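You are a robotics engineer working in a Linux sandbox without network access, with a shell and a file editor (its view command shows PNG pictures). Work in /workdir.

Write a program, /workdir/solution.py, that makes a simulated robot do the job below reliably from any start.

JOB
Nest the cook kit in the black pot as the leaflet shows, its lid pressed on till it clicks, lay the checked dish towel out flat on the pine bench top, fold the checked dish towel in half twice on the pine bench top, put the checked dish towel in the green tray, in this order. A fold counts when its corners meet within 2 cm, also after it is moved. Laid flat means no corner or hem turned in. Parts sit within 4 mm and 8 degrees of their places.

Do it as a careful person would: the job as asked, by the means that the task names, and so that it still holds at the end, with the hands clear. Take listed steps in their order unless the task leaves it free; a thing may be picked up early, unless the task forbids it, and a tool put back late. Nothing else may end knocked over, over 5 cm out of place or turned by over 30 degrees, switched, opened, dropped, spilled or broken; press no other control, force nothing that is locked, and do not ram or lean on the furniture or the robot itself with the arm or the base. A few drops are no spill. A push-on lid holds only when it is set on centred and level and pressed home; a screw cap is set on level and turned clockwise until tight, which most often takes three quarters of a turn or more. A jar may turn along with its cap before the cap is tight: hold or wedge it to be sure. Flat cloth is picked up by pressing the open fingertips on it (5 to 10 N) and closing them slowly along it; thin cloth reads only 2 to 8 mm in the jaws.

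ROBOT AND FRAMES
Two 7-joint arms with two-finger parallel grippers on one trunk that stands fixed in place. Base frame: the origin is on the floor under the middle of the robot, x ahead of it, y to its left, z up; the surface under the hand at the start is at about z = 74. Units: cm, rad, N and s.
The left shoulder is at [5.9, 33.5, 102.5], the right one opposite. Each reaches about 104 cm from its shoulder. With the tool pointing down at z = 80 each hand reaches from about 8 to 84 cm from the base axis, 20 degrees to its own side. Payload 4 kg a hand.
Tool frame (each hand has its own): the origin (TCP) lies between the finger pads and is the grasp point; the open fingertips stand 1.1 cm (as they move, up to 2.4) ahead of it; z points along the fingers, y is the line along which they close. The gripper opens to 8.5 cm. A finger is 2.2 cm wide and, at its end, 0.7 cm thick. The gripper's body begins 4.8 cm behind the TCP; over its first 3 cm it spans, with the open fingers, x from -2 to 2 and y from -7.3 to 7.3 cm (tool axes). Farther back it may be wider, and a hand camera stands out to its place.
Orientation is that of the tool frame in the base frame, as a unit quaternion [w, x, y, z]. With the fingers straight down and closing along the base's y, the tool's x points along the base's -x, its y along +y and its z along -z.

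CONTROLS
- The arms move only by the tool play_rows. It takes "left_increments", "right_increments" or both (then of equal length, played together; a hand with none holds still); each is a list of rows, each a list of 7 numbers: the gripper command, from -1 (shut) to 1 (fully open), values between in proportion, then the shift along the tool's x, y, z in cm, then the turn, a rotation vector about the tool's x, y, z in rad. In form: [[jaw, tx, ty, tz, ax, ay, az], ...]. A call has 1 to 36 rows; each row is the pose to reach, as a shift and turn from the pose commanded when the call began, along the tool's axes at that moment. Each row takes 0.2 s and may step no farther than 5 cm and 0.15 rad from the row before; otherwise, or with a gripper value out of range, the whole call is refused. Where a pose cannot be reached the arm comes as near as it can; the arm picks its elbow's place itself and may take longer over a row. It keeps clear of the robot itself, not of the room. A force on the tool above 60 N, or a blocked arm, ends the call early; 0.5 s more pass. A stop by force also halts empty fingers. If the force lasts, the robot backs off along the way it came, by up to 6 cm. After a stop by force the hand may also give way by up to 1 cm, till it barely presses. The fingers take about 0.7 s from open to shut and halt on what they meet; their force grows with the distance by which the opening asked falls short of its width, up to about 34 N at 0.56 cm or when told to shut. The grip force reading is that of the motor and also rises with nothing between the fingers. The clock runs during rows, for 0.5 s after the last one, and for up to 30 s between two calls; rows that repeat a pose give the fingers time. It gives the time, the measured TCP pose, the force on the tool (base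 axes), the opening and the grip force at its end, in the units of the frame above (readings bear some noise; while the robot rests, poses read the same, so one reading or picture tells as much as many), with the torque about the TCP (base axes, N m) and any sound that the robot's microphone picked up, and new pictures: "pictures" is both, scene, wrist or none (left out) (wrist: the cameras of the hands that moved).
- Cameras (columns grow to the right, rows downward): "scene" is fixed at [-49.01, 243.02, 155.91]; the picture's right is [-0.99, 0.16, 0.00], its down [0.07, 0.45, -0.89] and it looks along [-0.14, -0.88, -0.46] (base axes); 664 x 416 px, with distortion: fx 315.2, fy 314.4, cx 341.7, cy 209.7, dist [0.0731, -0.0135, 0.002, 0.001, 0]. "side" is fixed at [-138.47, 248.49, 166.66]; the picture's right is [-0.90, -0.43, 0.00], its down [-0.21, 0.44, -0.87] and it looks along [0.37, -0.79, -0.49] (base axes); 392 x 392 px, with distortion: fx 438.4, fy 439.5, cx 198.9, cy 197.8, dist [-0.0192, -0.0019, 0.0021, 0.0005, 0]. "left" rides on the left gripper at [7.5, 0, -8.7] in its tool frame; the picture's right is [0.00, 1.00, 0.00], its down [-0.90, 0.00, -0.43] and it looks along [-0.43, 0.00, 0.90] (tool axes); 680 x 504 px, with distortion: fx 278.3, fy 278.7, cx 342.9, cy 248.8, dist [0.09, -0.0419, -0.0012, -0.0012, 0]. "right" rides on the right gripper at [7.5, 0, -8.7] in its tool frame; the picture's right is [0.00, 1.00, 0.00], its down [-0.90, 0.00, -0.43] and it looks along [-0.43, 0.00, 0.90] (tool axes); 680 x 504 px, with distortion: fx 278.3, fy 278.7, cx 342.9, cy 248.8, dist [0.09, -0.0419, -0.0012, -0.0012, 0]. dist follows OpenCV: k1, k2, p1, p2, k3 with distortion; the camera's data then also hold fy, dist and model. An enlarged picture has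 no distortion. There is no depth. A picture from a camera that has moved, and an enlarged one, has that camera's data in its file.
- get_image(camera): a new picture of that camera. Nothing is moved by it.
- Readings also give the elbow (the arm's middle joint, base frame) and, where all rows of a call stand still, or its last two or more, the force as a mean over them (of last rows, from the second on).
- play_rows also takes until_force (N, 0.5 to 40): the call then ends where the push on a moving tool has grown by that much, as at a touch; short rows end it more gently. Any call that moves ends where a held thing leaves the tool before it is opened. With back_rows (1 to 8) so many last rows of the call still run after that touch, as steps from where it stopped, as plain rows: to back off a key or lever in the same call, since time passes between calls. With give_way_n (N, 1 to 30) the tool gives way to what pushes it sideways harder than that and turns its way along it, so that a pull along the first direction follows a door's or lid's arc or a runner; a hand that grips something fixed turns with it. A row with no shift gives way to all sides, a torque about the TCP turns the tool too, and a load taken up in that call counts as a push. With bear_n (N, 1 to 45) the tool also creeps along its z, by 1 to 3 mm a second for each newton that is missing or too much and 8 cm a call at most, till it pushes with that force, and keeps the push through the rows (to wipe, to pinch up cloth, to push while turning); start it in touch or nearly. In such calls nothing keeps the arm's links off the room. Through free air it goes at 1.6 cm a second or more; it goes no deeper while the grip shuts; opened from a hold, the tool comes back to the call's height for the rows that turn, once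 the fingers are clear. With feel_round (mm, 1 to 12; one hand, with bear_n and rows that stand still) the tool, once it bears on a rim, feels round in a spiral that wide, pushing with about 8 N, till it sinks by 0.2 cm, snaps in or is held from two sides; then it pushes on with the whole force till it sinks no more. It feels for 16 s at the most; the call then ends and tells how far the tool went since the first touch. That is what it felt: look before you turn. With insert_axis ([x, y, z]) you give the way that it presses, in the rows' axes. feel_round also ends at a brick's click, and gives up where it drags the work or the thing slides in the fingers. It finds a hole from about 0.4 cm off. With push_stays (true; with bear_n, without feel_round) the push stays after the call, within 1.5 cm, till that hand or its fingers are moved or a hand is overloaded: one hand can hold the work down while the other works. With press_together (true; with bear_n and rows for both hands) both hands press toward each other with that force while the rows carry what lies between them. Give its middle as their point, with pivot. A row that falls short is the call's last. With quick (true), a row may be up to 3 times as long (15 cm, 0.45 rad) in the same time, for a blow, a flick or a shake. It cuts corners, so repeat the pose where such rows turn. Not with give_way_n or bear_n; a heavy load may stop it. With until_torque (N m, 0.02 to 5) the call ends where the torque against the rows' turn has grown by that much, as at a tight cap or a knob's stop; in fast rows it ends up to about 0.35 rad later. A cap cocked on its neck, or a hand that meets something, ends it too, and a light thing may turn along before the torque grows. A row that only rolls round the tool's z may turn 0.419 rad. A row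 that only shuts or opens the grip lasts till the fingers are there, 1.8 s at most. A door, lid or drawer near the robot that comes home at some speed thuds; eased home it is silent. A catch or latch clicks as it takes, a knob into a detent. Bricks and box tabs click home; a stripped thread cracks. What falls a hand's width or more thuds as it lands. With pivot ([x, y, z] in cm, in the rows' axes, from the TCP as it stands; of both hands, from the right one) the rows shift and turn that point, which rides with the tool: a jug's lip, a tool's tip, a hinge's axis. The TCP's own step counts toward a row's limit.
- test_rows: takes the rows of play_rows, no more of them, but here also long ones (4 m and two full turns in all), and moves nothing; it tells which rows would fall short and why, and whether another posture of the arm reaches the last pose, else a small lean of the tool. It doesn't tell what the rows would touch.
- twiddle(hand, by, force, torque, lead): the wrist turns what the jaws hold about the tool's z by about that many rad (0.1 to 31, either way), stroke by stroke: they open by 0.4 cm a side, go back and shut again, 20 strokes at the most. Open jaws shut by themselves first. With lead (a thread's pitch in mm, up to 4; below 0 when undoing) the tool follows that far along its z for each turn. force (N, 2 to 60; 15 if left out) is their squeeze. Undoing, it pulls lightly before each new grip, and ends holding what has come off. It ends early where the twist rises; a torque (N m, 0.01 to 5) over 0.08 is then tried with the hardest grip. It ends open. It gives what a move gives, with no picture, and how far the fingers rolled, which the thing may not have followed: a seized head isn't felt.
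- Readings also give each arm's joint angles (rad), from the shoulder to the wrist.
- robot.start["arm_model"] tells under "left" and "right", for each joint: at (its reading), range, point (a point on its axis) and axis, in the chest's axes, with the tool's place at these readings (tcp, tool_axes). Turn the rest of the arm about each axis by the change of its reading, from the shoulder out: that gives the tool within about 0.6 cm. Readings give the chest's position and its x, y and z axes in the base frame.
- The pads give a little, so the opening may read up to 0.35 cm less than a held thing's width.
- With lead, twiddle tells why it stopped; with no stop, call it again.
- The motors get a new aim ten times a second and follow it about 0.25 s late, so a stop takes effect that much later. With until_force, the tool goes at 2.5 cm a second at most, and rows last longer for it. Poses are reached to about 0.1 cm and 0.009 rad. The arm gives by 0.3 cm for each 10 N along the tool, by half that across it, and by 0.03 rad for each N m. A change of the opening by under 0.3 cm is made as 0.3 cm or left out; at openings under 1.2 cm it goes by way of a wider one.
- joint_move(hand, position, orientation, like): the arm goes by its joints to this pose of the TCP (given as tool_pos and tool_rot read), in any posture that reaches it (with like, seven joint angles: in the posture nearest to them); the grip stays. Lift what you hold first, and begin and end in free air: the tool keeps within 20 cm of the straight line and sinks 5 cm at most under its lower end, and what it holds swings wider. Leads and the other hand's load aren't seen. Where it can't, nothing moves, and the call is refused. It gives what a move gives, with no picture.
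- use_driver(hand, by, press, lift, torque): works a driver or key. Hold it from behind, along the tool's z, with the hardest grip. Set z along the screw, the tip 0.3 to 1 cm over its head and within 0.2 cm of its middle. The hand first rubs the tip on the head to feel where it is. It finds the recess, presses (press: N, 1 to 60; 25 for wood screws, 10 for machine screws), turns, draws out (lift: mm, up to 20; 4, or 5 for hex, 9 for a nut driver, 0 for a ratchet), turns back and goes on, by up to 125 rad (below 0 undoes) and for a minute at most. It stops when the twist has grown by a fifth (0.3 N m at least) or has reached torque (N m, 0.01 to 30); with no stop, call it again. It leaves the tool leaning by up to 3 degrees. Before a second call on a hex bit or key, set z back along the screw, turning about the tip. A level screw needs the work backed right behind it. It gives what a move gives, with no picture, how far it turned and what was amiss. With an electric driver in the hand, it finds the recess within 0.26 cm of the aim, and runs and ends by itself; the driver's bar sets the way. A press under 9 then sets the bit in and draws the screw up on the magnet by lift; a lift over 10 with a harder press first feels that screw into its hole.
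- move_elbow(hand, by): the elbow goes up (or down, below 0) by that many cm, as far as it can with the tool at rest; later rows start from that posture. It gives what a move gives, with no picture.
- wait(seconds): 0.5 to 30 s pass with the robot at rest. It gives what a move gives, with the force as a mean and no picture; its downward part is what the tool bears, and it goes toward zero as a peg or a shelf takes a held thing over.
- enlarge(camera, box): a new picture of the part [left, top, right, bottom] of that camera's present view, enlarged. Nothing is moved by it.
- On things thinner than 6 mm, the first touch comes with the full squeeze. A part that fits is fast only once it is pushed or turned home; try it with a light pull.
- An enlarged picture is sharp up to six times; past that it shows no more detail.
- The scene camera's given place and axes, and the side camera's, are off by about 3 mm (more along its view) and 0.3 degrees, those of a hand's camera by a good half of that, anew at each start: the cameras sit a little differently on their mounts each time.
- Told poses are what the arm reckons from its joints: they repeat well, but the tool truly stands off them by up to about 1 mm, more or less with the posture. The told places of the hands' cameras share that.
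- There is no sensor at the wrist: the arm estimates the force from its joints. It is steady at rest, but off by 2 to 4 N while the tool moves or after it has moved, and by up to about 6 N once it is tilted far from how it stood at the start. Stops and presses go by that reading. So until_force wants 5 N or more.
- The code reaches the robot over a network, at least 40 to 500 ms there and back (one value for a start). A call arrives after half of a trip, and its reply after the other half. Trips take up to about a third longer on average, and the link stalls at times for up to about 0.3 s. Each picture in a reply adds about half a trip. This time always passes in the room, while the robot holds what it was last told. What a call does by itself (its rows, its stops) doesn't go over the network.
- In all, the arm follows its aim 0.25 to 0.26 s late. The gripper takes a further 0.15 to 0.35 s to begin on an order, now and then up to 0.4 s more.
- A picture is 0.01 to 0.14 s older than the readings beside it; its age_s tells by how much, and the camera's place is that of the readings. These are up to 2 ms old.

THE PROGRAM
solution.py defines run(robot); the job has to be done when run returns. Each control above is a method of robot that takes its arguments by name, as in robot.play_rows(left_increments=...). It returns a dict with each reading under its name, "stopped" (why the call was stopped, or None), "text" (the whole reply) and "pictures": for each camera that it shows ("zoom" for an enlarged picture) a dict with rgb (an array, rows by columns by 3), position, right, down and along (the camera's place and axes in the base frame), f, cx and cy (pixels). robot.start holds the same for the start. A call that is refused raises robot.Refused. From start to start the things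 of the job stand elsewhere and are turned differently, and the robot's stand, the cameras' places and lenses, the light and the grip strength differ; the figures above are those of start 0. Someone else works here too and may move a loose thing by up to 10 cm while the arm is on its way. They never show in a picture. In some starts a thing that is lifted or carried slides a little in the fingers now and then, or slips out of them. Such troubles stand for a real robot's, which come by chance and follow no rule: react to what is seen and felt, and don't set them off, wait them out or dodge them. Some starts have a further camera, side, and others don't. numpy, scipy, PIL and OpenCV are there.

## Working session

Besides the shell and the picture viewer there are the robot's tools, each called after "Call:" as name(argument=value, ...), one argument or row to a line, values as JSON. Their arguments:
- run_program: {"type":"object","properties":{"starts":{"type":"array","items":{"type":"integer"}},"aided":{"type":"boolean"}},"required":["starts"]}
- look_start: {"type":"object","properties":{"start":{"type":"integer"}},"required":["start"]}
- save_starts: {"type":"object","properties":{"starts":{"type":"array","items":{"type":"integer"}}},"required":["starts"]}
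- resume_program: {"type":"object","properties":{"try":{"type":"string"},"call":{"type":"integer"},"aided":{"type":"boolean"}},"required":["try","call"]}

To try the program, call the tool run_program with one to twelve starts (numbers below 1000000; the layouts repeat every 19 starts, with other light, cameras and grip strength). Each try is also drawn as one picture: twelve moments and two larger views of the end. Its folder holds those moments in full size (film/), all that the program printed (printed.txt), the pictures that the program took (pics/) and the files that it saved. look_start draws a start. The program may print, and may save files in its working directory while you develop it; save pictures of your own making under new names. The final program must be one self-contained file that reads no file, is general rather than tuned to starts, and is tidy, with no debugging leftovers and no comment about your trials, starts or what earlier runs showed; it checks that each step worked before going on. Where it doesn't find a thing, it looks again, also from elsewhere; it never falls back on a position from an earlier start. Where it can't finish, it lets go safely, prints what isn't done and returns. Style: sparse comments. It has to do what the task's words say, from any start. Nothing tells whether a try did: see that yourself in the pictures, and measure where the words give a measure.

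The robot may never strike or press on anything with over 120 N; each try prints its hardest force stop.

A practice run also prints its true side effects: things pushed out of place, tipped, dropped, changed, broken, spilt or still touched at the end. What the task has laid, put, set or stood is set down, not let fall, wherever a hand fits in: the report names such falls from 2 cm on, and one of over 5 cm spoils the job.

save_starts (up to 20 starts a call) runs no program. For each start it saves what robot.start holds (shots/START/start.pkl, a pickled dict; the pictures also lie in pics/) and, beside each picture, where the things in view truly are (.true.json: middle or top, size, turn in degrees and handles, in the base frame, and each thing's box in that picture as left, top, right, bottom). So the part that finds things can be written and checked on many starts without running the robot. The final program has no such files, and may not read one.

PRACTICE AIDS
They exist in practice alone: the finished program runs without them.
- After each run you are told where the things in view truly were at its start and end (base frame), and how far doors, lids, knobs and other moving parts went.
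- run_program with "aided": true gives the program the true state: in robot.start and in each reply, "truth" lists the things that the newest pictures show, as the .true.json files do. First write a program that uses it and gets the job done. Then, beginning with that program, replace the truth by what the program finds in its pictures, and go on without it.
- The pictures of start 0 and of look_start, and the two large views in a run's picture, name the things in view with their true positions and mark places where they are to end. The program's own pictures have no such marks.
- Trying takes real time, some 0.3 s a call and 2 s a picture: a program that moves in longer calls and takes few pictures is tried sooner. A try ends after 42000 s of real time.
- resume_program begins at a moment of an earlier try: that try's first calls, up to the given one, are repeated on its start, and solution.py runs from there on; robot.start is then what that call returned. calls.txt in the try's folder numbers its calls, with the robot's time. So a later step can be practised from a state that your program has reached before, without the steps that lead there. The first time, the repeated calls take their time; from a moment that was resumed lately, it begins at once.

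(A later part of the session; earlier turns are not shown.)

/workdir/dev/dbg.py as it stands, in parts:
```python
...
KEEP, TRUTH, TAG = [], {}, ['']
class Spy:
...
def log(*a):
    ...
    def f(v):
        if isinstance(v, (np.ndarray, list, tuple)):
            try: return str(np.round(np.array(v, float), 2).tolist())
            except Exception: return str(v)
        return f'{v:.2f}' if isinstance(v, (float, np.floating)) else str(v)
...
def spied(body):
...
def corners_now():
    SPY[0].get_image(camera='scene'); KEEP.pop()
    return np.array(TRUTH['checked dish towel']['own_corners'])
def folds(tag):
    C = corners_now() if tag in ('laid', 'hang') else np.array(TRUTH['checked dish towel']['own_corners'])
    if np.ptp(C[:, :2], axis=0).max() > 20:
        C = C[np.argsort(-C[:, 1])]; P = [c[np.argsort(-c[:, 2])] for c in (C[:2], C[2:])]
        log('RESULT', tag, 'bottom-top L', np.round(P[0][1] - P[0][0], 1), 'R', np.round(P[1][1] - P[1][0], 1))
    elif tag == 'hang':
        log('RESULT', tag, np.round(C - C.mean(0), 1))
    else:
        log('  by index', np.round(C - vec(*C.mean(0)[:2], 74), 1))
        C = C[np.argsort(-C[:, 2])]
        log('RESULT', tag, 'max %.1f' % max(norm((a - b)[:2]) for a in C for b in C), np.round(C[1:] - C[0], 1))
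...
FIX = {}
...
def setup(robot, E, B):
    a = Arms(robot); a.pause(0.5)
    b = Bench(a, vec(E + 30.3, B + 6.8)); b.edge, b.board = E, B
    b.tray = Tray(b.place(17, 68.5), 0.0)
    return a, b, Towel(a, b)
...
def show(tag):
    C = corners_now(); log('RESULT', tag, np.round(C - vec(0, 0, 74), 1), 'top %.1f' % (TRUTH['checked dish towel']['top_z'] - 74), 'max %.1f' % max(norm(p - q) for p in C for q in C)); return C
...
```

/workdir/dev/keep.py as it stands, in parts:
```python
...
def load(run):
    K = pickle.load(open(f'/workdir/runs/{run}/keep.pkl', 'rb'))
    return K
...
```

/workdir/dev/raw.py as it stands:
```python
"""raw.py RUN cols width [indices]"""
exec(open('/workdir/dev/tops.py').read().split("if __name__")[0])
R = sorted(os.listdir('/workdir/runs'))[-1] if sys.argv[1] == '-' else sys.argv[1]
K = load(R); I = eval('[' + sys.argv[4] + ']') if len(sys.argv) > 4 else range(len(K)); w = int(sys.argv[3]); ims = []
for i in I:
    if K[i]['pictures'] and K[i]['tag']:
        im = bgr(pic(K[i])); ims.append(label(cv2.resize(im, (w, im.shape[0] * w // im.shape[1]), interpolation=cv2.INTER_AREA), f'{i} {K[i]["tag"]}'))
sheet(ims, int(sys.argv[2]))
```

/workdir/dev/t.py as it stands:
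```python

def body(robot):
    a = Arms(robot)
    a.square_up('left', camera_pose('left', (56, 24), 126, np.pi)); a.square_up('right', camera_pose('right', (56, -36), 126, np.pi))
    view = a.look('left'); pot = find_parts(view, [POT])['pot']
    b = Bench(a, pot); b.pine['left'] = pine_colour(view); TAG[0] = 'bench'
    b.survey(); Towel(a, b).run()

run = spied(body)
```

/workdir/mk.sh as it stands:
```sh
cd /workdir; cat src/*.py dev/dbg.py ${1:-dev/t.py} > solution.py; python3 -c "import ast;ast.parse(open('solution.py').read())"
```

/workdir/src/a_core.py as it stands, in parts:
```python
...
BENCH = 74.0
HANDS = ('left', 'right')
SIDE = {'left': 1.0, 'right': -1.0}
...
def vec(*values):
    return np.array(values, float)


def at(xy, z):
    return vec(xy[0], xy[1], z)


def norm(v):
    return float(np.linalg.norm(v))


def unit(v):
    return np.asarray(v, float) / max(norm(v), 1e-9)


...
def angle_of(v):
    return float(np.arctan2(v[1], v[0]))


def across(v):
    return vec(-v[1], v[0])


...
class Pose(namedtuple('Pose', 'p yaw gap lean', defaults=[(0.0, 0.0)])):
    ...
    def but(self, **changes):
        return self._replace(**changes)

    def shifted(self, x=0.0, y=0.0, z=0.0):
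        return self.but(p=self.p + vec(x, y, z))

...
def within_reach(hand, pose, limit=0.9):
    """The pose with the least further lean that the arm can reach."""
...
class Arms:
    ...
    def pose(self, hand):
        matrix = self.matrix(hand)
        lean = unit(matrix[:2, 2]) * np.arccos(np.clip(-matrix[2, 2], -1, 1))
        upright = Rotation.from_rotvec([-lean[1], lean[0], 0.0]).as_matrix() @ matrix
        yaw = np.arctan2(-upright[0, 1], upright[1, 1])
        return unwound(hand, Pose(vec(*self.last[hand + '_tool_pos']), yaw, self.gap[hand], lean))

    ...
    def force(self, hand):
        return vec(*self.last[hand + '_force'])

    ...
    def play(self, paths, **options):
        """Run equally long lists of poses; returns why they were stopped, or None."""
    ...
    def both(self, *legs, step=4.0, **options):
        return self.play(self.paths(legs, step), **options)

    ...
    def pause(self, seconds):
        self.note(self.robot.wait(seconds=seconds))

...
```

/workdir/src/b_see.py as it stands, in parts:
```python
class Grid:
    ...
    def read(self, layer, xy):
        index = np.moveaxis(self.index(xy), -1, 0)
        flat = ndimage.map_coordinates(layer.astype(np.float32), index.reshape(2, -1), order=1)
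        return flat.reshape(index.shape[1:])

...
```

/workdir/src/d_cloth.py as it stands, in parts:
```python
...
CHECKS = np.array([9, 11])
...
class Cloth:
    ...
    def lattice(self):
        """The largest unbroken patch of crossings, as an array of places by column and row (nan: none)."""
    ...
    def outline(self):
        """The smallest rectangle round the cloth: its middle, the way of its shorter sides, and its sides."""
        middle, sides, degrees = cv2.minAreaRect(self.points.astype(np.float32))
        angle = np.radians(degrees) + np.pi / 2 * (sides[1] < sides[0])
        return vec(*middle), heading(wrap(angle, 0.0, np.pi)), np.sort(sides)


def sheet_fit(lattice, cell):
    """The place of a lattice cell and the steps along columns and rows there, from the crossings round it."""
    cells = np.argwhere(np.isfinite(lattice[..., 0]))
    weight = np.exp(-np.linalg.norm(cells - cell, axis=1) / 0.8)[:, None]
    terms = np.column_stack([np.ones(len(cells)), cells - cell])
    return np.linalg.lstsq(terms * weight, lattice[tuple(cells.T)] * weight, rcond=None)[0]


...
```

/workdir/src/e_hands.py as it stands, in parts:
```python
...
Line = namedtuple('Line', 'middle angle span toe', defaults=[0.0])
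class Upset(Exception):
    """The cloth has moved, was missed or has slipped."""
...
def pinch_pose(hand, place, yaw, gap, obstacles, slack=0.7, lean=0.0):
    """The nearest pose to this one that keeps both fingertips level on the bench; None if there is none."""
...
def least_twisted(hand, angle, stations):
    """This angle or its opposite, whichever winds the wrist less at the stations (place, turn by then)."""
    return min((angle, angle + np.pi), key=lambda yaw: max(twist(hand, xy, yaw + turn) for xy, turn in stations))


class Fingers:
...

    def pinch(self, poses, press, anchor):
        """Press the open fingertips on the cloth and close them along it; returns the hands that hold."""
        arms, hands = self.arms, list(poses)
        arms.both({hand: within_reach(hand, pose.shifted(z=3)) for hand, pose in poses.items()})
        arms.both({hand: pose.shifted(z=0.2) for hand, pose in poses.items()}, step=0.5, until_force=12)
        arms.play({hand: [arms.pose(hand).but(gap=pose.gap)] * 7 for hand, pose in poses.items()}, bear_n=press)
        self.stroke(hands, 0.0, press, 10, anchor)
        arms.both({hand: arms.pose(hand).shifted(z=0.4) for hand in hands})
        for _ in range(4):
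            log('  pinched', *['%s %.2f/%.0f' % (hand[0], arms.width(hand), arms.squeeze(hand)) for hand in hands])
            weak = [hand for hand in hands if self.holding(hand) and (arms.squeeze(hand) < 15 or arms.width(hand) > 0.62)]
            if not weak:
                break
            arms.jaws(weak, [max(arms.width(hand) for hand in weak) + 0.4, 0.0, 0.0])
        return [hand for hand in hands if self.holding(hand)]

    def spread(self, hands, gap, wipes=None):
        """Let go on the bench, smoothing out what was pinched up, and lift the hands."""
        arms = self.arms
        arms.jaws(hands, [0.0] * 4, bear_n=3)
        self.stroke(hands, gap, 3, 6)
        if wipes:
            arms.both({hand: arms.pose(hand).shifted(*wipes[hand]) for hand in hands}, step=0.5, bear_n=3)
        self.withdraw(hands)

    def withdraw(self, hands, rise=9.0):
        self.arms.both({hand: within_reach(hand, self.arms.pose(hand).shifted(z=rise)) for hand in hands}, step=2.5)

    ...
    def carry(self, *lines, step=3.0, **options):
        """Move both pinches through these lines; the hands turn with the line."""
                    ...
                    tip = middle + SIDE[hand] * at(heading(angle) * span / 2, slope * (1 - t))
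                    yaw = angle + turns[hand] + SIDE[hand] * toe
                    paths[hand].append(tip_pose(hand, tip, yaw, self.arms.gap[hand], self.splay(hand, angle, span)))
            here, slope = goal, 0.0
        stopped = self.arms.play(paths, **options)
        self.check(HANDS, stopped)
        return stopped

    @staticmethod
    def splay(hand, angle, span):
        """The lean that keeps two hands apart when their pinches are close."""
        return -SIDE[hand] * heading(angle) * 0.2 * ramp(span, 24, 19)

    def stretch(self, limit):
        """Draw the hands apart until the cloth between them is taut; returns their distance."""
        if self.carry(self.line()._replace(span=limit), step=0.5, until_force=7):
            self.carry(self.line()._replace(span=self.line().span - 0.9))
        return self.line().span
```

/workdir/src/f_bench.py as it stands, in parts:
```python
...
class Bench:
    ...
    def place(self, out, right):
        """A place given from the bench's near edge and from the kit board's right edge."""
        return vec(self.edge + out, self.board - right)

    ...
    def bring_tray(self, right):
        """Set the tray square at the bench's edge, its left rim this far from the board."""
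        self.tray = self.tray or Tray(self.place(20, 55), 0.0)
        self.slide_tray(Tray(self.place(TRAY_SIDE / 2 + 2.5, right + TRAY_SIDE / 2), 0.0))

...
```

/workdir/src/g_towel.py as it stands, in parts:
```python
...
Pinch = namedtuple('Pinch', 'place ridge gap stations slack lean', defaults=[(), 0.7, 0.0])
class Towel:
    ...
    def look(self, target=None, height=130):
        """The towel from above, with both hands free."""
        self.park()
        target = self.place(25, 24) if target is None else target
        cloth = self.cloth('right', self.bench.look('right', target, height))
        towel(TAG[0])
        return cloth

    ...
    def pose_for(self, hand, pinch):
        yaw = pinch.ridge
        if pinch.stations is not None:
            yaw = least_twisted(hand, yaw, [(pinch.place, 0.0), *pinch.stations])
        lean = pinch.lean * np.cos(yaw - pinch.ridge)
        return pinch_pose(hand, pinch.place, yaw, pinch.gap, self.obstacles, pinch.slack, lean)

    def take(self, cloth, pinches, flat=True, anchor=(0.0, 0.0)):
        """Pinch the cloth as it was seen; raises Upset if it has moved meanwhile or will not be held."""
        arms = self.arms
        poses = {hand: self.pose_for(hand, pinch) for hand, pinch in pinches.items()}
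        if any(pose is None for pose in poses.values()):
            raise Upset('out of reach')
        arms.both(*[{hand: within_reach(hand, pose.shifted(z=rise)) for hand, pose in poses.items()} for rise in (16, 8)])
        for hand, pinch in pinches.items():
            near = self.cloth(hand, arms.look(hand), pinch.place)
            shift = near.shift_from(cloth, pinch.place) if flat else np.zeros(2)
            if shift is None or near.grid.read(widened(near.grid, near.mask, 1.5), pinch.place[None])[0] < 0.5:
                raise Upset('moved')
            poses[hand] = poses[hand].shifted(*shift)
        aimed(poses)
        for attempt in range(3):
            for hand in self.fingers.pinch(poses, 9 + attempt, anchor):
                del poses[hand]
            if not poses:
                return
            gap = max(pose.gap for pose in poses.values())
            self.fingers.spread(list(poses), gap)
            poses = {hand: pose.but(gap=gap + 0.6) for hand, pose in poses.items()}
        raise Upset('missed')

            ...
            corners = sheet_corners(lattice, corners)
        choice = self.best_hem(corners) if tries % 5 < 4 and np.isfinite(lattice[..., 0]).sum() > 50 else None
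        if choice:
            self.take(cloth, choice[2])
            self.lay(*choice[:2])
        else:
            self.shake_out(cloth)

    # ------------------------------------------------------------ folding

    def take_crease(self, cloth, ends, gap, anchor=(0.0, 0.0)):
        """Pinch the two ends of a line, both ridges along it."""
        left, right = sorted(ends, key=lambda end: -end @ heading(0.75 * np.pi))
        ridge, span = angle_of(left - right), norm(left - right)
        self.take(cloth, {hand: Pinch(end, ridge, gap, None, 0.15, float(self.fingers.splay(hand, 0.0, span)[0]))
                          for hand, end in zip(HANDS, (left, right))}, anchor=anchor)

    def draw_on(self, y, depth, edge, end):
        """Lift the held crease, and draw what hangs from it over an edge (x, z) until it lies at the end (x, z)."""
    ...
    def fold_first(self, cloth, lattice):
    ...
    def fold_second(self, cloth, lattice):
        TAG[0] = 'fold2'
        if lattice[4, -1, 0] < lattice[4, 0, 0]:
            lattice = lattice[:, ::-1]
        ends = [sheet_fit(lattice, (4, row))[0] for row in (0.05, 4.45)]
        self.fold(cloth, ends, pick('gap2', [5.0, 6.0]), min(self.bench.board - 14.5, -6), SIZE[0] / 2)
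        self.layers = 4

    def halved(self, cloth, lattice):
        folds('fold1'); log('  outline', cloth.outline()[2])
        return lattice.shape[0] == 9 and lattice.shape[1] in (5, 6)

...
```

View /workdir/v/o.png

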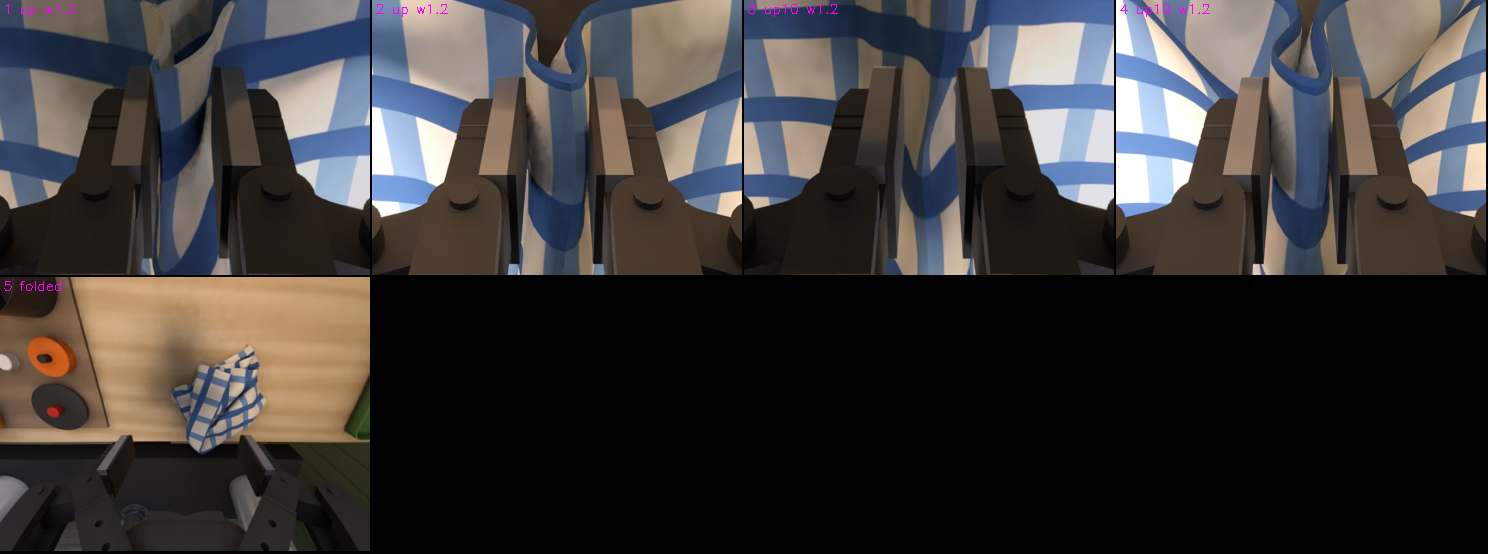

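```bash
cd /workdir && for d in runs/0[2-5]*; do [ -f $d/log.txt ] && grep -E "aim back|pick gap1|RESULT (hang|laid|fold1) bottom" $d/log.txt | sed 's/^\[[^]]*\] *//; s/RESULT //; s/bottom-top //; s/, /,/g' | tr '\n' '|' | sed "s#^#$(basename $d) #; s#\$#\n#"; done | cut -c1-330
```

```text
038_start100 pick gap1 4.80|aim back [0.34,0.25]|laid L [0.1,0.7,-0.2] R [-0.2,0.4,-0.9]|fold1 L [0.1,0.7,-0.2] R [-0.1,0.4,-0.9]|laid L [-0.7,-1.9,-0.5] R [-0.4,-8.2,-1.0]|
038_start101 pick gap1 4.80|aim back [-0.2,0.25]|laid L [0.1,-0.6,-0.6] R [0.0,-1.0,-0.2]|fold1 L [0.1,-0.6,-0.6] R [0.0,-1.0,-0.2]|laid L [-1.4,1.2,-0.2] R [-15.2,-5.4,0.0]|pick gap1 4.00|aim back [-0.07,-0.14]|laid L [0.1,-0.2,-0.2] R [-0.2,-0.8,-0.2]|fold1 L [0.1,-0.4,-0.1] R [-0.1,-0.8,-0.2]|
038_start102 pick gap1 4.00|aim back [0.3,0.23]|
038_start106 pick gap1 4.80|aim back [0.26,0.02]|laid L [-0.1,-1.5,-0.1] R [0.4,0.6,-0.6]|fold1 L [-0.1,-1.5,-0.1] R [0.4,0.6,-0.6]|laid L [-0.9,-1.6,-0.4] R [2.8,-15.4,0.0]|
038_start107 pick gap1 4.80|aim back [0.3,0.17]|laid L [-0.1,-0.8,0.0] R [0.2,0.3,-0.4]|fold1 L [-0.1,-0.8,0.0] R [0.3,0.3,-0.4]|pick gap1 4.80|aim back [-0.08,-0.09]|laid L [0.4,0.6,-0.2] R [0.3,-0.3,-0.3]|fold1 L [0.4,0.6,-0.2] R [0.3,-0.3,-0.3]|
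038_start108 pick gap1 4.00|aim back [0.42,0.26]|laid L [-0.1,0.7,-0.2] R [-0.2,0.1,-0.5]|fold1 L [-0.1,0.7,-0.2] R [-0.2,0.1,-0.5]|pick gap1 4.00|aim back [0.03,-0.04]|laid L [0.3,0.8,-0.1] R [0.8,0.2,-0.3]|fold1 L [-0.3,-0.8,0.0] R [0.8,0.3,-0.3]|laid L [1.2,2.0,-0.2] R [-0.5,-4.3,-1.3]|
038_start110 pick gap1 4.80|aim back [0.43,1.1]|
041_start101 laid L [0.1,4.3,-0.2] R [0.1,3.3,-0.2]|
```

```bash
cd /workdir && sed -n 74,92p runs/038_start101/calls.txt | cut -c1-150; cat > dev/t_c7.py <<'E'

def halves(tag):
    C = corners_now(); C = C[np.argsort(-C[:, 1])]; i0 = IDX[0]
    D = corners_now()
    log('RESULT', tag, 'L', np.round(D[i0[0]] - D[i0[1]], 1), 'R', np.round(D[i0[2]] - D[i0[3]], 1), 'w %.1f %.1f' % (norm(D[i0[0]] - D[i0[2]]), norm(D[i0[1]] - D[i0[3]])))
IDX = []
def body(robot):
    a, b, t = setup(robot, 21.75, 2.0); f = t.fingers; E = 21.75
    C = show('start')[:, :2]
    M = sorted([(C[i] + C[i - 1]) / 2 for i in range(4) if norm(C[i] - C[i - 1]) > 39], key=lambda p: -p[1]); v = unit(M[0] - M[1]); ridge = angle_of(v)
    near = (C - C.mean(0)) @ across(v) > 0; left = (C - C.mean(0)) @ v > 0
    IDX.append([int(np.flatnonzero((near == n) & (left == l))[0]) for l in (True, False) for n in (False, True)])
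    poses = {'left': pinch_pose('left', M[0] - 2 * v, ridge, 4.8, [], 0, 0), 'right': pinch_pose('right', M[1] + 2 * v, ridge + np.pi, 4.8, [], 0, 0)}
    a.both({h: within_reach(h, p.shifted(z=14)) for h, p in poses.items()})
    f.pinch(poses, 8, (0, 0)); here = f.line(); y = -22; depth = 21.8; high = BENCH + depth + 2; end = E + depth + 6
    f.carry(here._replace(middle=at(here.middle, high)), step=2.5)
    for style, extra in [('edge', 0), ('edge', 0), ('drag', 0), ('drag', 0), ('edge', 0.6), ('edge', 0.6), ('drag', 0.6), ('drag', 0.6), ('edge', 1.2), ('drag', 1.2)]:
        def line(x, z): return Line(vec(x, y, z), np.pi / 2, here.span + extra)
        f.carry(line(E + 12, high), line(E - 3 if style == 'edge' else E + 2, high), step=2.5); a.pause(1.0); halves('hang %s %.1f F%.0f' % (style, extra, a.force('left')[1] - a.force('right')[1]))
        if style == 'edge':
            f.carry(line(E - 3, high - 7), line(end - 7, BENCH + 4), line(end - 1, BENCH + 1.5), line(end, BENCH + 0.8), step=1.5)
        else:
            f.carry(line(E + 12, high - 5), line(end + 2, BENCH + 6), line(end + 6, BENCH + 0.8), step=2.5)
        halves('   laid')
        f.carry(line(end - 6, BENCH + 14), line(end - 10, high), step=2.5)
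run = spied(body)
E
sh mk.sh dev/t_c7.py
```

```text
74 201.2 s play_rows
75 205.9 s play_rows
76 206.2 s get_image
77 211.7 s play_rows
78 211.9 s get_image
79 217.0 s play_rows
80 218.5 s play_rows
81 218.8 s get_image
82 220.7 s play_rows
83 223.9 s play_rows
84 227.4 s play_rows
85 227.7 s get_image
86 232.7 s play_rows
87 234.2 s play_rows
88 234.5 s get_image
89 236.5 s play_rows
90 238.2 s play_rows
91 242.1 s play_rows
92 242.4 s get_image
```

Call:
resume_program(
  try="038_start101",
  call=90,
  aided=true,
)

```text
start 101: the program ran to its end; ended at 409 s after 94 calls; force stops 0; side effects: camp tray was pushed out of place; camp towel is still touched; picture: runs/060_start101/film.png
truly, at the start (base frame, cm): windscreen ring middle [52.2, 21.5, 77.7], turned -166.0 degrees; brass dish middle [29.2, 27.1, 75.9], turned 143.0 degrees; purple can stove middle [41.5, 24.5, 77.2], turned -90.0 degrees; orange flame cover middle [41.3, 7.5, 76.7], turned -90.0 degrees; white fuel measure middle [40.5, 16.2, 75.7], turned -90.0 degrees; billy lid middle [31.3, 10.0, 76.3], turned -90.0 degrees; checked dish towel middle [52.2, -15.7, 76.6], its own corners [[53.8, -29.5, 74.1], [48.5, -17.6, 74.1], [58.5, -6.3, 74.1], [48.2, -20.0, 77.8]], 16% lying open; pine bench top top [61.5, -20.5, 74.0], turned 90.0 degrees; camp tray top [43.7, -54.5, 74.4], turned -82.0 degrees; black billy pot middle [52.3, 8.8, 78.8], turned -90.0 degrees; cook kit board middle [42.5, 16.0, 75.0], turned -90.0 degrees
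truly, at the end (base frame, cm): windscreen ring middle [52.2, 21.5, 77.7], turned -166.0 degrees; brass dish middle [29.2, 27.1, 75.9], turned 143.0 degrees; purple can stove middle [41.5, 24.5, 77.2], turned -90.0 degrees; orange flame cover middle [41.3, 7.5, 76.7], turned -90.0 degrees; white fuel measure middle [40.5, 16.2, 75.7], turned -90.0 degrees; billy lid middle [31.3, 10.0, 76.3], turned -90.0 degrees; checked dish towel middle [38.6, -22.3, 88.0], its own corners [[37.6, -39.9, 77.6], [37.6, -4.9, 77.7], [35.5, -4.6, 78.1], [37.2, -39.2, 77.8]], 8% lying open; pine bench top top [61.5, -20.5, 74.0], turned 90.0 degrees; camp tray top [39.0, -66.6, 74.4], turned -90.0 degrees; black billy pot middle [52.3, 8.8, 78.8], turned -90.0 degrees; cook kit board middle [42.5, 16.0, 75.0], turned -90.0 degrees; green tray middle [39.0, -66.6, 75.5], turned -90.0 degrees; green camp t-shirt middle [71.1, -56.0, 77.5], its own corners (two of the hem, then the upper outer ends) [[79.2, -56.4, 74.2], [71.6, -58.3, 74.1], [69.5, -46.1, 74.1], [77.2, -63.3, 74.3]], the middle of its top edge [62.0, -50.7, 74.2], 17% lying open
```

```bash
cd /workdir && cat runs/060*/log.txt | sed 's/^\[[^]]*\] *//; s/RESULT //; s/, /,/g' | cut -c1-160
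```

```text
start [[64.8,-40.0,0.1],[65.2,-4.9,0.2],[22.7,-2.6,0.5],[21.6,-37.5,0.1]] top 1.0 max 56.3
pinched l 0.24/28 r 0.24/28
hang edge 0.0 F-1 L [2.0,-0.9,0.2] R [0.9,-0.7,-0.2] w 34.6 34.9
   laid L [0.2,-0.7,-0.6] R [0.0,-1.0,-0.2] w 35.6 35.3
hang edge 0.0 F0 L [1.8,-0.5,0.0] R [0.2,-0.8,-0.2] w 35.0 34.8
   laid L [0.2,-0.6,-0.6] R [0.0,-1.0,-0.2] w 35.6 35.2
hang drag 0.0 F-0 L [1.9,-0.5,0.0] R [0.1,-0.8,-0.1] w 35.1 34.9
   laid L [0.3,-0.8,-0.5] R [0.4,-1.1,-0.1] w 35.6 35.3
hang drag 0.0 F-1 L [1.8,-0.5,-0.1] R [0.2,-0.8,-0.2] w 35.1 34.8
   laid L [0.2,-0.8,-0.5] R [0.3,-1.0,-0.1] w 35.5 35.3
hang edge 0.6 F1 L [1.8,-0.5,-0.1] R [0.3,-0.9,-0.2] w 35.2 34.8
   laid L [0.1,-0.6,-0.6] R [0.1,-0.9,-0.1] w 35.5 35.2
hang edge 0.6 F1 L [2.1,-0.4,-0.2] R [0.2,-0.7,-0.1] w 35.1 34.9
   laid L [0.1,-0.6,-0.6] R [0.0,-0.9,-0.2] w 35.5 35.2
hang drag 0.6 F2 L [1.9,-0.5,-0.2] R [0.2,-0.8,-0.1] w 35.2 35.0
   laid L [0.2,-0.7,-0.5] R [0.4,-0.9,0.0] w 35.5 35.3
hang drag 0.6 F2 L [2.1,-0.4,-0.2] R [0.3,-0.7,-0.1] w 35.1 34.9
   laid L [0.6,-0.5,-0.5] R [0.5,-0.9,0.0] w 35.6 35.2
hang edge 1.2 F-5 L [1.7,-0.4,-0.2] R [0.4,-0.7,-0.1] w 34.9 34.6
   laid L [0.3,-0.5,-0.6] R [0.0,-0.8,-0.2] w 35.5 35.2
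hang drag 1.2 F-3 L [1.6,-0.4,-0.2] R [0.4,-0.8,-0.1] w 35.0 34.6
   laid L [0.3,-0.6,-0.5] R [0.3,-0.8,0.0] w 35.4 35.2
```

```bash
cd /workdir && cat > dev/shear.py <<'E'
import pickle,glob,sys,numpy as np
def tw(k):
    for t in k.get('truth') or []:
        if t['name']=='checked dish towel': return np.array(t['own_corners'])
for d in sorted(sum([glob.glob(f'/workdir/runs/{r}_*') for r in sys.argv[1:]],[])):
    K=pickle.load(open(d+'/keep.pkl','rb')); prev=None
    for i,k in enumerate(K):
        C=tw(k)
        if C is None: continue
        if k['tag']=='fold1': prev=C
        elif prev is not None:
            P=prev[:,:2]
            if np.linalg.norm(P[1]-P[0])>39: o=[1,2,3,0]
            else: o=[0,1,2,3]
            P=P[o]; Q=C[o][:,:2]
            a=(P[1]-P[0]+P[2]-P[3])/2; b=(P[3]-P[0]+P[2]-P[1])/2
            u=Q[1]-Q[0]+Q[2]-Q[3]; u/=np.linalg.norm(u)
            print(d[-12:],i,'shear(cm over long side) %.2f'%(b@a/np.linalg.norm(a)),'skew %.2f %.2f'%((Q[3]-Q[0])@u,(Q[2]-Q[1])@u),'face',int(np.sign(np.cross(a,b))))
            prev=None
E
python3 dev/shear.py 038 2>/dev/null
```

```text
038_start100 21 shear(cm over long side) 1.01 skew 0.40 0.70 face -1
038_start101 18 shear(cm over long side) 1.48 skew 1.00 0.60 face 1
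038_start101 49 shear(cm over long side) 0.31 skew 0.40 0.80 face 1
038_start102 18 shear(cm over long side) 0.38 skew 6.14 -1.99 face -1
038_start106 38 shear(cm over long side) 1.95 skew 0.60 1.50 face -1
038_start107 21 shear(cm over long side) 0.74 skew 0.30 0.80 face -1
038_start107 41 shear(cm over long side) -0.02 skew -0.30 0.60 face -1
038_start108 18 shear(cm over long side) 0.53 skew 0.10 0.70 face -1
038_start108 35 shear(cm over long side) 1.35 skew 0.80 0.29 face -1
038_start110 36 shear(cm over long side) 1.09 skew 1.98 2.64 face 1
```

```bash
cd /workdir && cat > dev/t_c8.py <<'E'

def shape(tag):
    C = corners_now(); P = C[:, :2]; u = (P[1] - P[0] + P[2] - P[3]) / 2; w = (P[3] - P[0] + P[2] - P[1]) / 2
    log('RESULT', tag, 'shear %.2f' % (w @ unit(u)), 'sides', [norm(P[i] - P[i - 1]) for i in range(4)], 'diag', [norm(P[0] - P[2]), norm(P[1] - P[3])], 'top %.1f' % (TRUTH['checked dish towel']['top_z'] - 74)); return P
def tug(a, f, ends, press, pull, inset=5.5):
    L, R = sorted(ends, key=lambda p: -p[1]); v = unit(L - R)
    poses = {}
    for h, p in zip(HANDS, (L - inset * v, R + inset * v)):
        poses[h] = pinch_pose(h, p, least_twisted(h, angle_of(v), [(p, 0)]), 2.0, [], 0.9, 0)
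    a.both(*[{h: within_reach(h, p.shifted(z=r)) for h, p in poses.items()} for r in (14, 2)])
    a.both({h: p.shifted(z=0.2) for h, p in poses.items()}, step=0.5, until_force=8)
    a.play({h: [a.pose(h).but(gap=2.0)] * 5 for h in HANDS}, bear_n=press)
    a.both({h: a.pose(h).shifted(*(SIDE[h] * v * pull)) for h in HANDS}, step=0.3, bear_n=press); a.pause(1); shape('  taut')
    f.withdraw(HANDS, 12)
def pairs(tag):
    D = corners_now(); i0 = IDX[0]
    log('RESULT', tag, 'L', np.round(D[i0[0]] - D[i0[1]], 1), 'R', np.round(D[i0[2]] - D[i0[3]], 1))
IDX = []
def fold1(a, f, t, E=21.75):
    C = corners_now()[:, :2]
    M = sorted([(C[i] + C[i - 1]) / 2 for i in range(4) if norm(C[i] - C[i - 1]) > 39], key=lambda p: -p[1]); v = unit(M[0] - M[1]); ridge = angle_of(v)
    near = (C - C.mean(0)) @ across(v) > 0; left = (C - C.mean(0)) @ v > 0
    IDX.append([int(np.flatnonzero((near == n) & (left == l))[0]) for l in (True, False) for n in (False, True)])
    poses = {'left': pinch_pose('left', M[0] - 2 * v, ridge, 4.8, [], 0, 0), 'right': pinch_pose('right', M[1] + 2 * v, ridge + np.pi, 4.8, [], 0, 0)}
    a.both({h: within_reach(h, p.shifted(z=14)) for h, p in poses.items()})
    f.pinch(poses, 8, (0, 0)); t.draw_on(-22, 21.8, (E, BENCH), (E + 27.8, BENCH)); pairs('fold1')
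def fold2(a, f, t, gap, press=7, E=21.75):
    C0 = corners_now()[:, :2]; v = vec(0, 1); u = vec(1, 0); mid = C0.mean(0)
    poses = {'left': pinch_pose('left', mid + 2.0 * u, 0, gap, [], 0.0, 0), 'right': pinch_pose('right', mid + 18.6 * u, np.pi, gap, [], 0.0, 0)}
    a.both({h: within_reach(h, a.pose(h).but(p=p.p + vec(0, 20 * SIDE[h], 12))) for h, p in poses.items()})
    a.both(*[{h: within_reach(h, p.shifted(y=y * SIDE[h], z=r)) for h, p in poses.items()} for y, r in ((20, 12), (0, 9))])
    f.pinch(poses, press, (0, 0)); t.draw_on(-12.5, 17.8, (E, BENCH), (E + 23.8, BENCH)); folds('fold2')
def body(robot):
    a, b, t = setup(robot, 21.75, 2.0); f = t.fingers
    P = shape('start'); tug(a, f, (P[1], P[3]), 3, 1.8); P = shape('after 3N')
    tug(a, f, (P[1], P[3]), 7, 1.5); P = shape('after 7N')
    fold1(a, f, t); fold2(a, f, t, 6.5); TAG[0] = 'folded'; t.layers = 4; t.look(t.place(15, 15), 100); show('folded')
run = spied(body)
E
sh mk.sh dev/t_c8.py; cat > dev/lg.sh <<'E'
cd /workdir; R=${1:-$(ls runs | tail -1)}; cat runs/$R*/log.txt | sed 's/^\[\([0-9]*\)[^]]*\] */\1 /; s/RESULT //; s/, /,/g' | grep -v "${2:-zzzz}" | cut -c1-170
E
```

```text
(no output)
```

Call:
resume_program(
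  try="038_start101",
  call=90,
  aided=true,
)

```text
start 101: the program ran to its end; ended at 345 s after 49 calls; force stops 0; side effects: camp tray was pushed out of place; camp towel is still touched; picture: runs/061_start101/film.png
truly, at the start (base frame, cm): windscreen ring middle [52.2, 21.5, 77.7], turned -166.0 degrees; brass dish middle [29.2, 27.1, 75.9], turned 143.0 degrees; purple can stove middle [41.5, 24.5, 77.2], turned -90.0 degrees; orange flame cover middle [41.3, 7.5, 76.7], turned -90.0 degrees; white fuel measure middle [40.5, 16.2, 75.7], turned -90.0 degrees; billy lid middle [31.3, 10.0, 76.3], turned -90.0 degrees; checked dish towel middle [52.2, -15.7, 76.6], its own corners [[53.8, -29.5, 74.1], [48.5, -17.6, 74.1], [58.5, -6.3, 74.1], [48.2, -20.0, 77.8]], 16% lying open; pine bench top top [61.5, -20.5, 74.0], turned 90.0 degrees; camp tray top [43.7, -54.5, 74.4], turned -82.0 degrees; black billy pot middle [52.3, 8.8, 78.8], turned -90.0 degrees; cook kit board middle [42.5, 16.0, 75.0], turned -90.0 degrees
truly, at the end (base frame, cm): windscreen ring middle [52.2, 21.5, 77.7], turned -166.0 degrees; brass dish middle [29.2, 27.1, 75.9], turned 143.0 degrees; purple can stove middle [41.5, 24.5, 77.2], turned -90.0 degrees; orange flame cover middle [41.3, 7.5, 76.7], turned -90.0 degrees; white fuel measure middle [40.5, 16.2, 75.7], turned -90.0 degrees; billy lid middle [31.3, 10.0, 76.3], turned -90.0 degrees; checked dish towel middle [31.8, -11.0, 84.0], its own corners [[31.2, -5.3, 77.7], [30.0, -5.5, 78.1], [29.1, -4.0, 79.3], [28.4, -5.2, 79.3]], 9% lying open; pine bench top top [61.5, -20.5, 74.0], turned 90.0 degrees; camp tray top [39.0, -66.6, 74.4], turned -90.0 degrees; black billy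 pot middle [52.3, 8.8, 78.8], turned -90.0 degrees; cook kit board middle [42.5, 16.0, 75.0], turned -90.0 degrees
<run_path>.Upset: stopped in row 20 (right hand): the held thing left the tool; the commanded pose is now the measured one
```

```bash
cd /workdir && sh dev/lg.sh; python3 dev/raw.py - 1 680
```

```text
2 start shear 1.48 sides [43.27,35.1,42.56,34.92] diag [56.31,54.44] top 1.0
8   taut shear -1.10 sides [43.55,35.3,43.56,35.5] diag [55.42,56.81] top 0.6
10 after 3N shear -0.47 sides [43.07,35.18,43.36,34.96] diag [55.35,55.95] top 0.8
16   taut shear -3.51 sides [42.93,35.56,43.22,35.23] diag [53.48,57.94] top 0.7
18 after 7N shear -2.08 sides [42.03,34.67,42.73,34.71] diag [53.43,56.07] top 1.0
25 pinched l 0.24/14 r 0.24/28
26 pinched l 0.24/28 r 0.24/28
30 hang bottom-top L [2.4,-0.5,-0.2] R [-0.1,1.0,-3.3]
33 laid bottom-top L [-0.1,-1.3,-0.6] R [3.6,-1.3,0.0]
37 fold1 L [-0.1,-1.2,-0.6] R [3.5,-1.3,0.0]
45 pinched l 0.36/28 r 0.36/12
46 pinched l 0.36/27 r 0.32/24
49 !! stopped in row 20 (right hand): the held thing left the tool; the commanded pose is now the measured one
49 Traceback (most recent call last):
  File "solution.py",line 1559,in run
    body(SPY[0])
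    ~~~~^^^^^^^^
  File "solution.py",line 1685,in body
    fold1(a,f,t); fold2(a,f,t,6.5); TAG[0] = 'folded'; t.layers = 4; t.look(t.place(15,15),100); show('folded')
                    ~~~~~^^^^^^^^^^^^^^
  File "solution.py",line 1680,in fold2
    f.pinch(poses,press,(0,0)); t.draw_on(-12.5,17.8,(E,BENCH),(E + 23.8,BENCH)); folds('fold2')
                                   ~~~~~~~~~^^^^^^^^^^^^^^^^^^^^^^^^^^^^^^^^^^^^^^^^^^^^
  File "solution.py",line 1435,in draw_on
    fingers.carry(lifted,line(edge[0] + 12,high),line(edge[0] - 3,high),step=2.5)
    ~~~~~~~~~~~~~^^^^^^^^^^^^^^^^^^^^^^^^^^^^^^^^^^^^^^^^^^^^^^^^^^^^^^^^^^^^^^^^^^^^^
  File "solution.py",line 1044,in carry
    self.check(HANDS,stopped)
    ~~~~~~~~~~^^^^^^^^^^^^^^^^
  File "solution.py",line 1018,in check
    raise Upset(stopped)
<run_path>.Upset: stopped in row 20 (right hand): the held thing left the tool; the commanded pose is now the measured one
Traceback (most recent call last):
  File "/workdir/dev/raw.py", line 8, in <module>
    sheet(ims, int(sys.argv[2]))
    ~~~~~^^^^^^^^^^^^^^^^^^^^^^^
  File "<string>", line 12, in sheet
ValueError: max() iterable argument is empty
```

```bash
cd /workdir && sed -i "/after 7N/d; s/tug(a, f, (P\[1\], P\[3\]), 3, 1.8)/tug(a, f, (P[1], P[3]), 3, 1.2)/" dev/t_c8.py && sh mk.sh dev/t_c8.py
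```

```text
(no output)
```

Call:
resume_program(
  try="038_start101",
  call=90,
  aided=true,
)

```text
start 101: the program ran to its end; ended at 328 s after 38 calls; force stops 0; side effects: camp tray was pushed out of place; camp towel is still touched; picture: runs/062_start101/film.png
truly, at the start (base frame, cm): windscreen ring middle [52.2, 21.5, 77.7], turned -166.0 degrees; brass dish middle [29.2, 27.1, 75.9], turned 143.0 degrees; purple can stove middle [41.5, 24.5, 77.2], turned -90.0 degrees; orange flame cover middle [41.3, 7.5, 76.7], turned -90.0 degrees; white fuel measure middle [40.5, 16.2, 75.7], turned -90.0 degrees; billy lid middle [31.3, 10.0, 76.3], turned -90.0 degrees; checked dish towel middle [52.2, -15.7, 76.6], its own corners [[53.8, -29.5, 74.1], [48.5, -17.6, 74.1], [58.5, -6.3, 74.1], [48.2, -20.0, 77.8]], 16% lying open; pine bench top top [61.5, -20.5, 74.0], turned 90.0 degrees; camp tray top [43.7, -54.5, 74.4], turned -82.0 degrees; black billy pot middle [52.3, 8.8, 78.8], turned -90.0 degrees; cook kit board middle [42.5, 16.0, 75.0], turned -90.0 degrees
truly, at the end (base frame, cm): windscreen ring middle [52.2, 21.5, 77.7], turned -166.0 degrees; brass dish middle [29.2, 27.1, 75.9], turned 143.0 degrees; purple can stove middle [41.5, 24.5, 77.2], turned -90.0 degrees; orange flame cover middle [41.3, 7.5, 76.7], turned -90.0 degrees; white fuel measure middle [40.5, 16.2, 75.7], turned -90.0 degrees; billy lid middle [31.3, 10.0, 76.3], turned -90.0 degrees; checked dish towel middle [36.5, -17.1, 87.5], its own corners [[36.8, -17.0, 78.4], [37.2, -16.8, 81.5], [37.5, -17.7, 82.1], [37.5, -16.9, 82.2]], 6% lying open; pine bench top top [61.5, -20.5, 74.0], turned 90.0 degrees; camp tray top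 [39.0, -66.6, 74.4], turned -90.0 degrees; black billy pot middle [52.3, 8.8, 78.8], turned -90.0 degrees; cook kit board middle [42.5, 16.0, 75.0], turned -90.0 degrees
<run_path>.Upset: stopped in row 15 (left hand): the arm was blocked; the commanded pose is now the measured one
```

```bash
cd /workdir && sh dev/lg.sh; python3 dev/raw.py - 1 680
```

```text
2 start shear 1.48 sides [43.27,35.1,42.56,34.92] diag [56.31,54.44] top 1.0
8   taut shear 0.20 sides [43.47,35.15,43.48,35.25] diag [56.07,55.81] top 0.6
10 after 3N shear 0.60 sides [43.18,35.05,43.38,35.04] diag [56.07,55.31] top 0.7
17 pinched l 0.24/28 r 0.24/28
20 hang bottom-top L [-1.7,0.3,-0.1] R [0.5,-0.4,-0.1]
23 laid bottom-top L [0.2,-0.3,-0.7] R [0.0,-0.6,-0.1]
27 fold1 L [0.2,-0.3,-0.7] R [0.1,-0.6,-0.1]
35 pinched l 0.36/28 r 0.36/28
38 !! stopped in row 15 (left hand): the arm was blocked; the commanded pose is now the measured one
38 Traceback (most recent call last):
  File "solution.py",line 1559,in run
    body(SPY[0])
    ~~~~^^^^^^^^
  File "solution.py",line 1684,in body
    fold1(a,f,t); fold2(a,f,t,6.5); TAG[0] = 'folded'; t.layers = 4; t.look(t.place(15,15),100); show('folded')
                    ~~~~~^^^^^^^^^^^^^^
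  File "solution.py",line 1680,in fold2
    f.pinch(poses,press,(0,0)); t.draw_on(-12.5,17.8,(E,BENCH),(E + 23.8,BENCH)); folds('fold2')
                                   ~~~~~~~~~^^^^^^^^^^^^^^^^^^^^^^^^^^^^^^^^^^^^^^^^^^^^
  File "solution.py",line 1435,in draw_on
    fingers.carry(lifted,line(edge[0] + 12,high),line(edge[0] - 3,high),step=2.5)
    ~~~~~~~~~~~~~^^^^^^^^^^^^^^^^^^^^^^^^^^^^^^^^^^^^^^^^^^^^^^^^^^^^^^^^^^^^^^^^^^^^^
  File "solution.py",line 1044,in carry
    self.check(HANDS,stopped)
    ~~~~~~~~~~^^^^^^^^^^^^^^^^
  File "solution.py",line 1018,in check
    raise Upset(stopped)
<run_path>.Upset: stopped in row 15 (left hand): the arm was blocked; the commanded pose is now the measured one
Traceback (most recent call last):
  File "/workdir/dev/raw.py", line 8, in <module>
    sheet(ims, int(sys.argv[2]))
    ~~~~~^^^^^^^^^^^^^^^^^^^^^^^
  File "<string>", line 12, in sheet
ValueError: max() iterable argument is empty
```

```bash
cd /workdir && python3 - <<'E'
s=open('src/g_towel.py').read()
s=s.replace('''    # ------------------------------------------------------------ folding
''','''    @staticmethod
    def diagonals(lattice):
        """The ends of the shorter diagonal of the flat towel, and by how much it is shorter."""
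        ends = [sheet_fit(lattice, cell * (CHECKS - 1))[0] for cell in np.array([(0, 0), (1, 1), (0, 1), (1, 0)])]
        short, long = sorted((ends[:2], ends[2:]), key=lambda pair: norm(pair[0] - pair[1]))
        return short, norm(long[0] - long[1]) - norm(short[0] - short[1])

    def pull_square(self, lattice):
        """Stroke the skewed towel outward along its shorter diagonal."""
        arms = self.arms
        ends, lack = self.diagonals(lattice)
        ends = dict(zip(HANDS, sorted(ends, key=lambda end: -end[1])))
        way = unit(ends['left'] - ends['right'])
        poses = self.poses_for({hand: Pinch(ends[hand] - 2.7 * SIDE[hand] * way, angle_of(way), 2.0, (), 1.2) for hand in HANDS})
        arms.both({hand: within_reach(hand, pose.shifted(z=16)) for hand, pose in poses.items()})
        self.fingers.press(poses, 3)
        arms.both({hand: arms.pose(hand).shifted(*SIDE[hand] * way * (0.8 + 0.45 * lack)) for hand in HANDS}, step=0.3, bear_n=3)
        self.fingers.withdraw(HANDS)

    # ------------------------------------------------------------ folding
''')
s=s.replace('''    def take(self, cloth, pinches''','''    def poses_for(self, pinches):
        poses = {hand: self.pose_for(hand, pinch) for hand, pinch in pinches.items()}
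        if any(pose is None for pose in poses.values()):
            raise Upset('out of reach')
        return poses

    def take(self, cloth, pinches''')
s=s.replace('''        arms = self.arms
        poses = {hand: self.pose_for(hand, pinch) for hand, pinch in pinches.items()}
        if any(pose is None for pose in poses.values()):
            raise Upset('out of reach')
        arms.both(*[''','''        arms, poses = self.arms, self.poses_for(pinches)
        arms.both(*[''')
open('src/g_towel.py','w').write(s)
s=open('src/e_hands.py').read()
s=s.replace('''    def pinch(self, poses, press, anchor):
        """Press the open fingertips on the cloth and close them along it; returns the hands that hold."""
        arms, hands = self.arms, list(poses)
        arms.both({hand: within_reach(hand, pose.shifted(z=3)) for hand, pose in poses.items()})
        arms.both({hand: pose.shifted(z=0.2) for hand, pose in poses.items()}, step=0.5, until_force=12)
        arms.play({hand: [arms.pose(hand).but(gap=pose.gap)] * 7 for hand, pose in poses.items()}, bear_n=press)
''','''    def press(self, poses, force):
        """Set the fingertips down on the cloth."""
        arms = self.arms
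        arms.both({hand: within_reach(hand, pose.shifted(z=3)) for hand, pose in poses.items()})
        arms.both({hand: pose.shifted(z=0.2) for hand, pose in poses.items()}, step=0.5, until_force=force + 4)
        arms.play({hand: [arms.pose(hand).but(gap=pose.gap)] * 7 for hand, pose in poses.items()}, bear_n=force)

    def pinch(self, poses, press, anchor):
        """Press the open fingertips on the cloth and close them along it; returns the hands that hold."""
        arms, hands = self.arms, list(poses)
        self.press(poses, press)
''')
open('src/e_hands.py','w').write(s)
s=open('dev/dbg.py').read()
s+='''def shape(tag):
    C = corners_now(); P = C[:, :2]; u = (P[1] - P[0] + P[2] - P[3]) / 2; w = (P[3] - P[0] + P[2] - P[1]) / 2
    log('RESULT', tag, 'shear %.2f' % (w @ unit(u)), 'diag', [norm(P[0] - P[2]), norm(P[1] - P[3])]); return P
'''
open('dev/dbg.py','w').write(s)
E
cat > dev/t_c8.py <<'E'

def body(robot):
    a, b, t = setup(robot, 21.75, 2.0); f = t.fingers; FIX.update(gap1=4.8, gap2=6.5)
    a.mount['left'][:] = 0; 
    for i in range(3):
        cloth = t.look(); lattice = cloth.lattice(); shape('flat'); lack = t.diagonals(lattice)[1]; log('RESULT lack', lack)
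        if lack < 0.6: break
        t.pull_square(lattice)
    t.fold_first(cloth, lattice)
    cloth = t.look(t.place(18, 22), 118); lattice = cloth.lattice(); t.halved(cloth, lattice)
    t.fold_second(cloth, lattice)
    TAG[0] = 'folded'; t.look(t.place(15, 15), 100); folds('fold2')
run = spied(body)
E
sh mk.sh dev/t_c8.py
```

```text
(no output)
```

Call:
resume_program(
  try="038_start101",
  call=90,
  aided=true,
)

```text
start 101: the program ran to its end; ended at 430 s after 88 calls; force stops 0; side effects: camp tray was pushed out of place; picture: runs/063_start101/film.png
truly, at the start (base frame, cm): windscreen ring middle [52.2, 21.5, 77.7], turned -166.0 degrees; brass dish middle [29.2, 27.1, 75.9], turned 143.0 degrees; purple can stove middle [41.5, 24.5, 77.2], turned -90.0 degrees; orange flame cover middle [41.3, 7.5, 76.7], turned -90.0 degrees; white fuel measure middle [40.5, 16.2, 75.7], turned -90.0 degrees; billy lid middle [31.3, 10.0, 76.3], turned -90.0 degrees; checked dish towel middle [52.2, -15.7, 76.6], its own corners [[53.8, -29.5, 74.1], [48.5, -17.6, 74.1], [58.5, -6.3, 74.1], [48.2, -20.0, 77.8]], 16% lying open; pine bench top top [61.5, -20.5, 74.0], turned 90.0 degrees; camp tray top [43.7, -54.5, 74.4], turned -82.0 degrees; black billy pot middle [52.3, 8.8, 78.8], turned -90.0 degrees; cook kit board middle [42.5, 16.0, 75.0], turned -90.0 degrees
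truly, at the end (base frame, cm): windscreen ring middle [52.2, 21.5, 77.7], turned -166.0 degrees; brass dish middle [29.2, 27.1, 75.9], turned 143.0 degrees; purple can stove middle [41.5, 24.5, 77.2], turned -90.0 degrees; orange flame cover middle [41.3, 7.5, 76.7], turned -90.0 degrees; white fuel measure middle [40.5, 16.2, 75.7], turned -90.0 degrees; billy lid middle [31.3, 10.0, 76.3], turned -90.0 degrees; checked dish towel middle [40.9, -12.1, 74.4], its own corners [[32.4, -1.7, 74.3], [32.4, -2.0, 74.2], [33.7, -1.0, 74.1], [32.7, -1.7, 74.5]], 25% lying open; pine bench top top [61.5, -20.5, 74.0], turned 90.0 degrees; camp tray top [39.0, -66.6, 74.4], turned -90.0 degrees; cook kit board middle [42.5, 16.0, 75.0], turned -90.0 degrees; black billy pot middle [52.3, 8.8, 78.8], turned -90.0 degrees
```

```bash
cd /workdir && sh dev/lg.sh "" " towel "; python3 dev/raw.py - 1 680 -1
```

```text
5 flat shear 1.48 diag [56.31,54.44]
5 lack 1.61
15 flat shear -0.35 diag [55.43,55.87]
15 lack 0.92
25 flat shear 1.13 diag [56.36,54.94]
25 lack 1.27
36 shift [-0.08,0.04] 0.99
44 shift [0.54,0.46] 0.98
46 mounts [-0.35,0.02,-0.0] [-0.02,0.04,0.0]
46 pick gap1 4.80
48 shift [1.25,0.5] 0.96
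49 shift [-0.33,0.33] 0.97
49 aim back [-0.22,0.36]
54 pinched l 0.24/28 r 0.24/28
57 hang bottom-top L [-2.1,-0.2,-0.1] R [0.5,-0.1,-0.2]
60 laid bottom-top L [0.3,0.2,-0.6] R [0.1,-0.1,-0.1]
66 fold1 bottom-top L [0.3,0.2,-0.7] R [0.1,-0.1,-0.1]
66 outline [21.5,35.0]
66 pick gap2 6.50
68 shift [0.04,0.12] 0.95
69 shift [0.25,0.0] 0.98
74 pinched l 0.72/5 r 0.40/28
75 pinched l 0.56/18 r 0.40/28
79 hang [[-0.4,0.0,-0.2],[-0.2,-0.7,-0.5],[1.3,0.6,0.6],[-0.7,0.1,0.2]]
82 by index [[-0.3,-0.1,0.3],[-0.3,-0.5,0.1],[0.9,0.6,0.1],[-0.2,-0.1,0.5]]
82 laid max 1.6 [[-0.1,0.0,-0.2],[-0.1,-0.4,-0.4],[1.1,0.7,-0.4]]
88 by index [[-0.4,-0.1,0.3],[-0.4,-0.4,0.2],[0.9,0.6,0.1],[-0.1,-0.1,0.5]]
88 fold2 max 1.6 [[-0.3,0.0,-0.2],[-0.3,-0.3,-0.3],[1.0,0.7,-0.4]]
```

```bash
cd /workdir && tail -2 runs/063_start101/calls.txt; cat > dev/t_s1.py <<'E'

def body(robot):
    a, b, t = setup(robot, 21.75, 2.0); f = t.fingers; t.layers = 4; a.mount['left'][:] = (-0.35, 0.02, 0); a.mount['right'][:] = (-0.02, 0.04, 0)
    b.bring_tray(2 + 23.3 + 3.5); log('tray', b.tray.centre)
    cloth = t.look(vec(41, -12), 112); log(cloth.outline())
run = spied(body)
E
sh mk.sh dev/t_s1.py
```

```text
177 429.1 s play_rows
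178 429.3 s get_image
```

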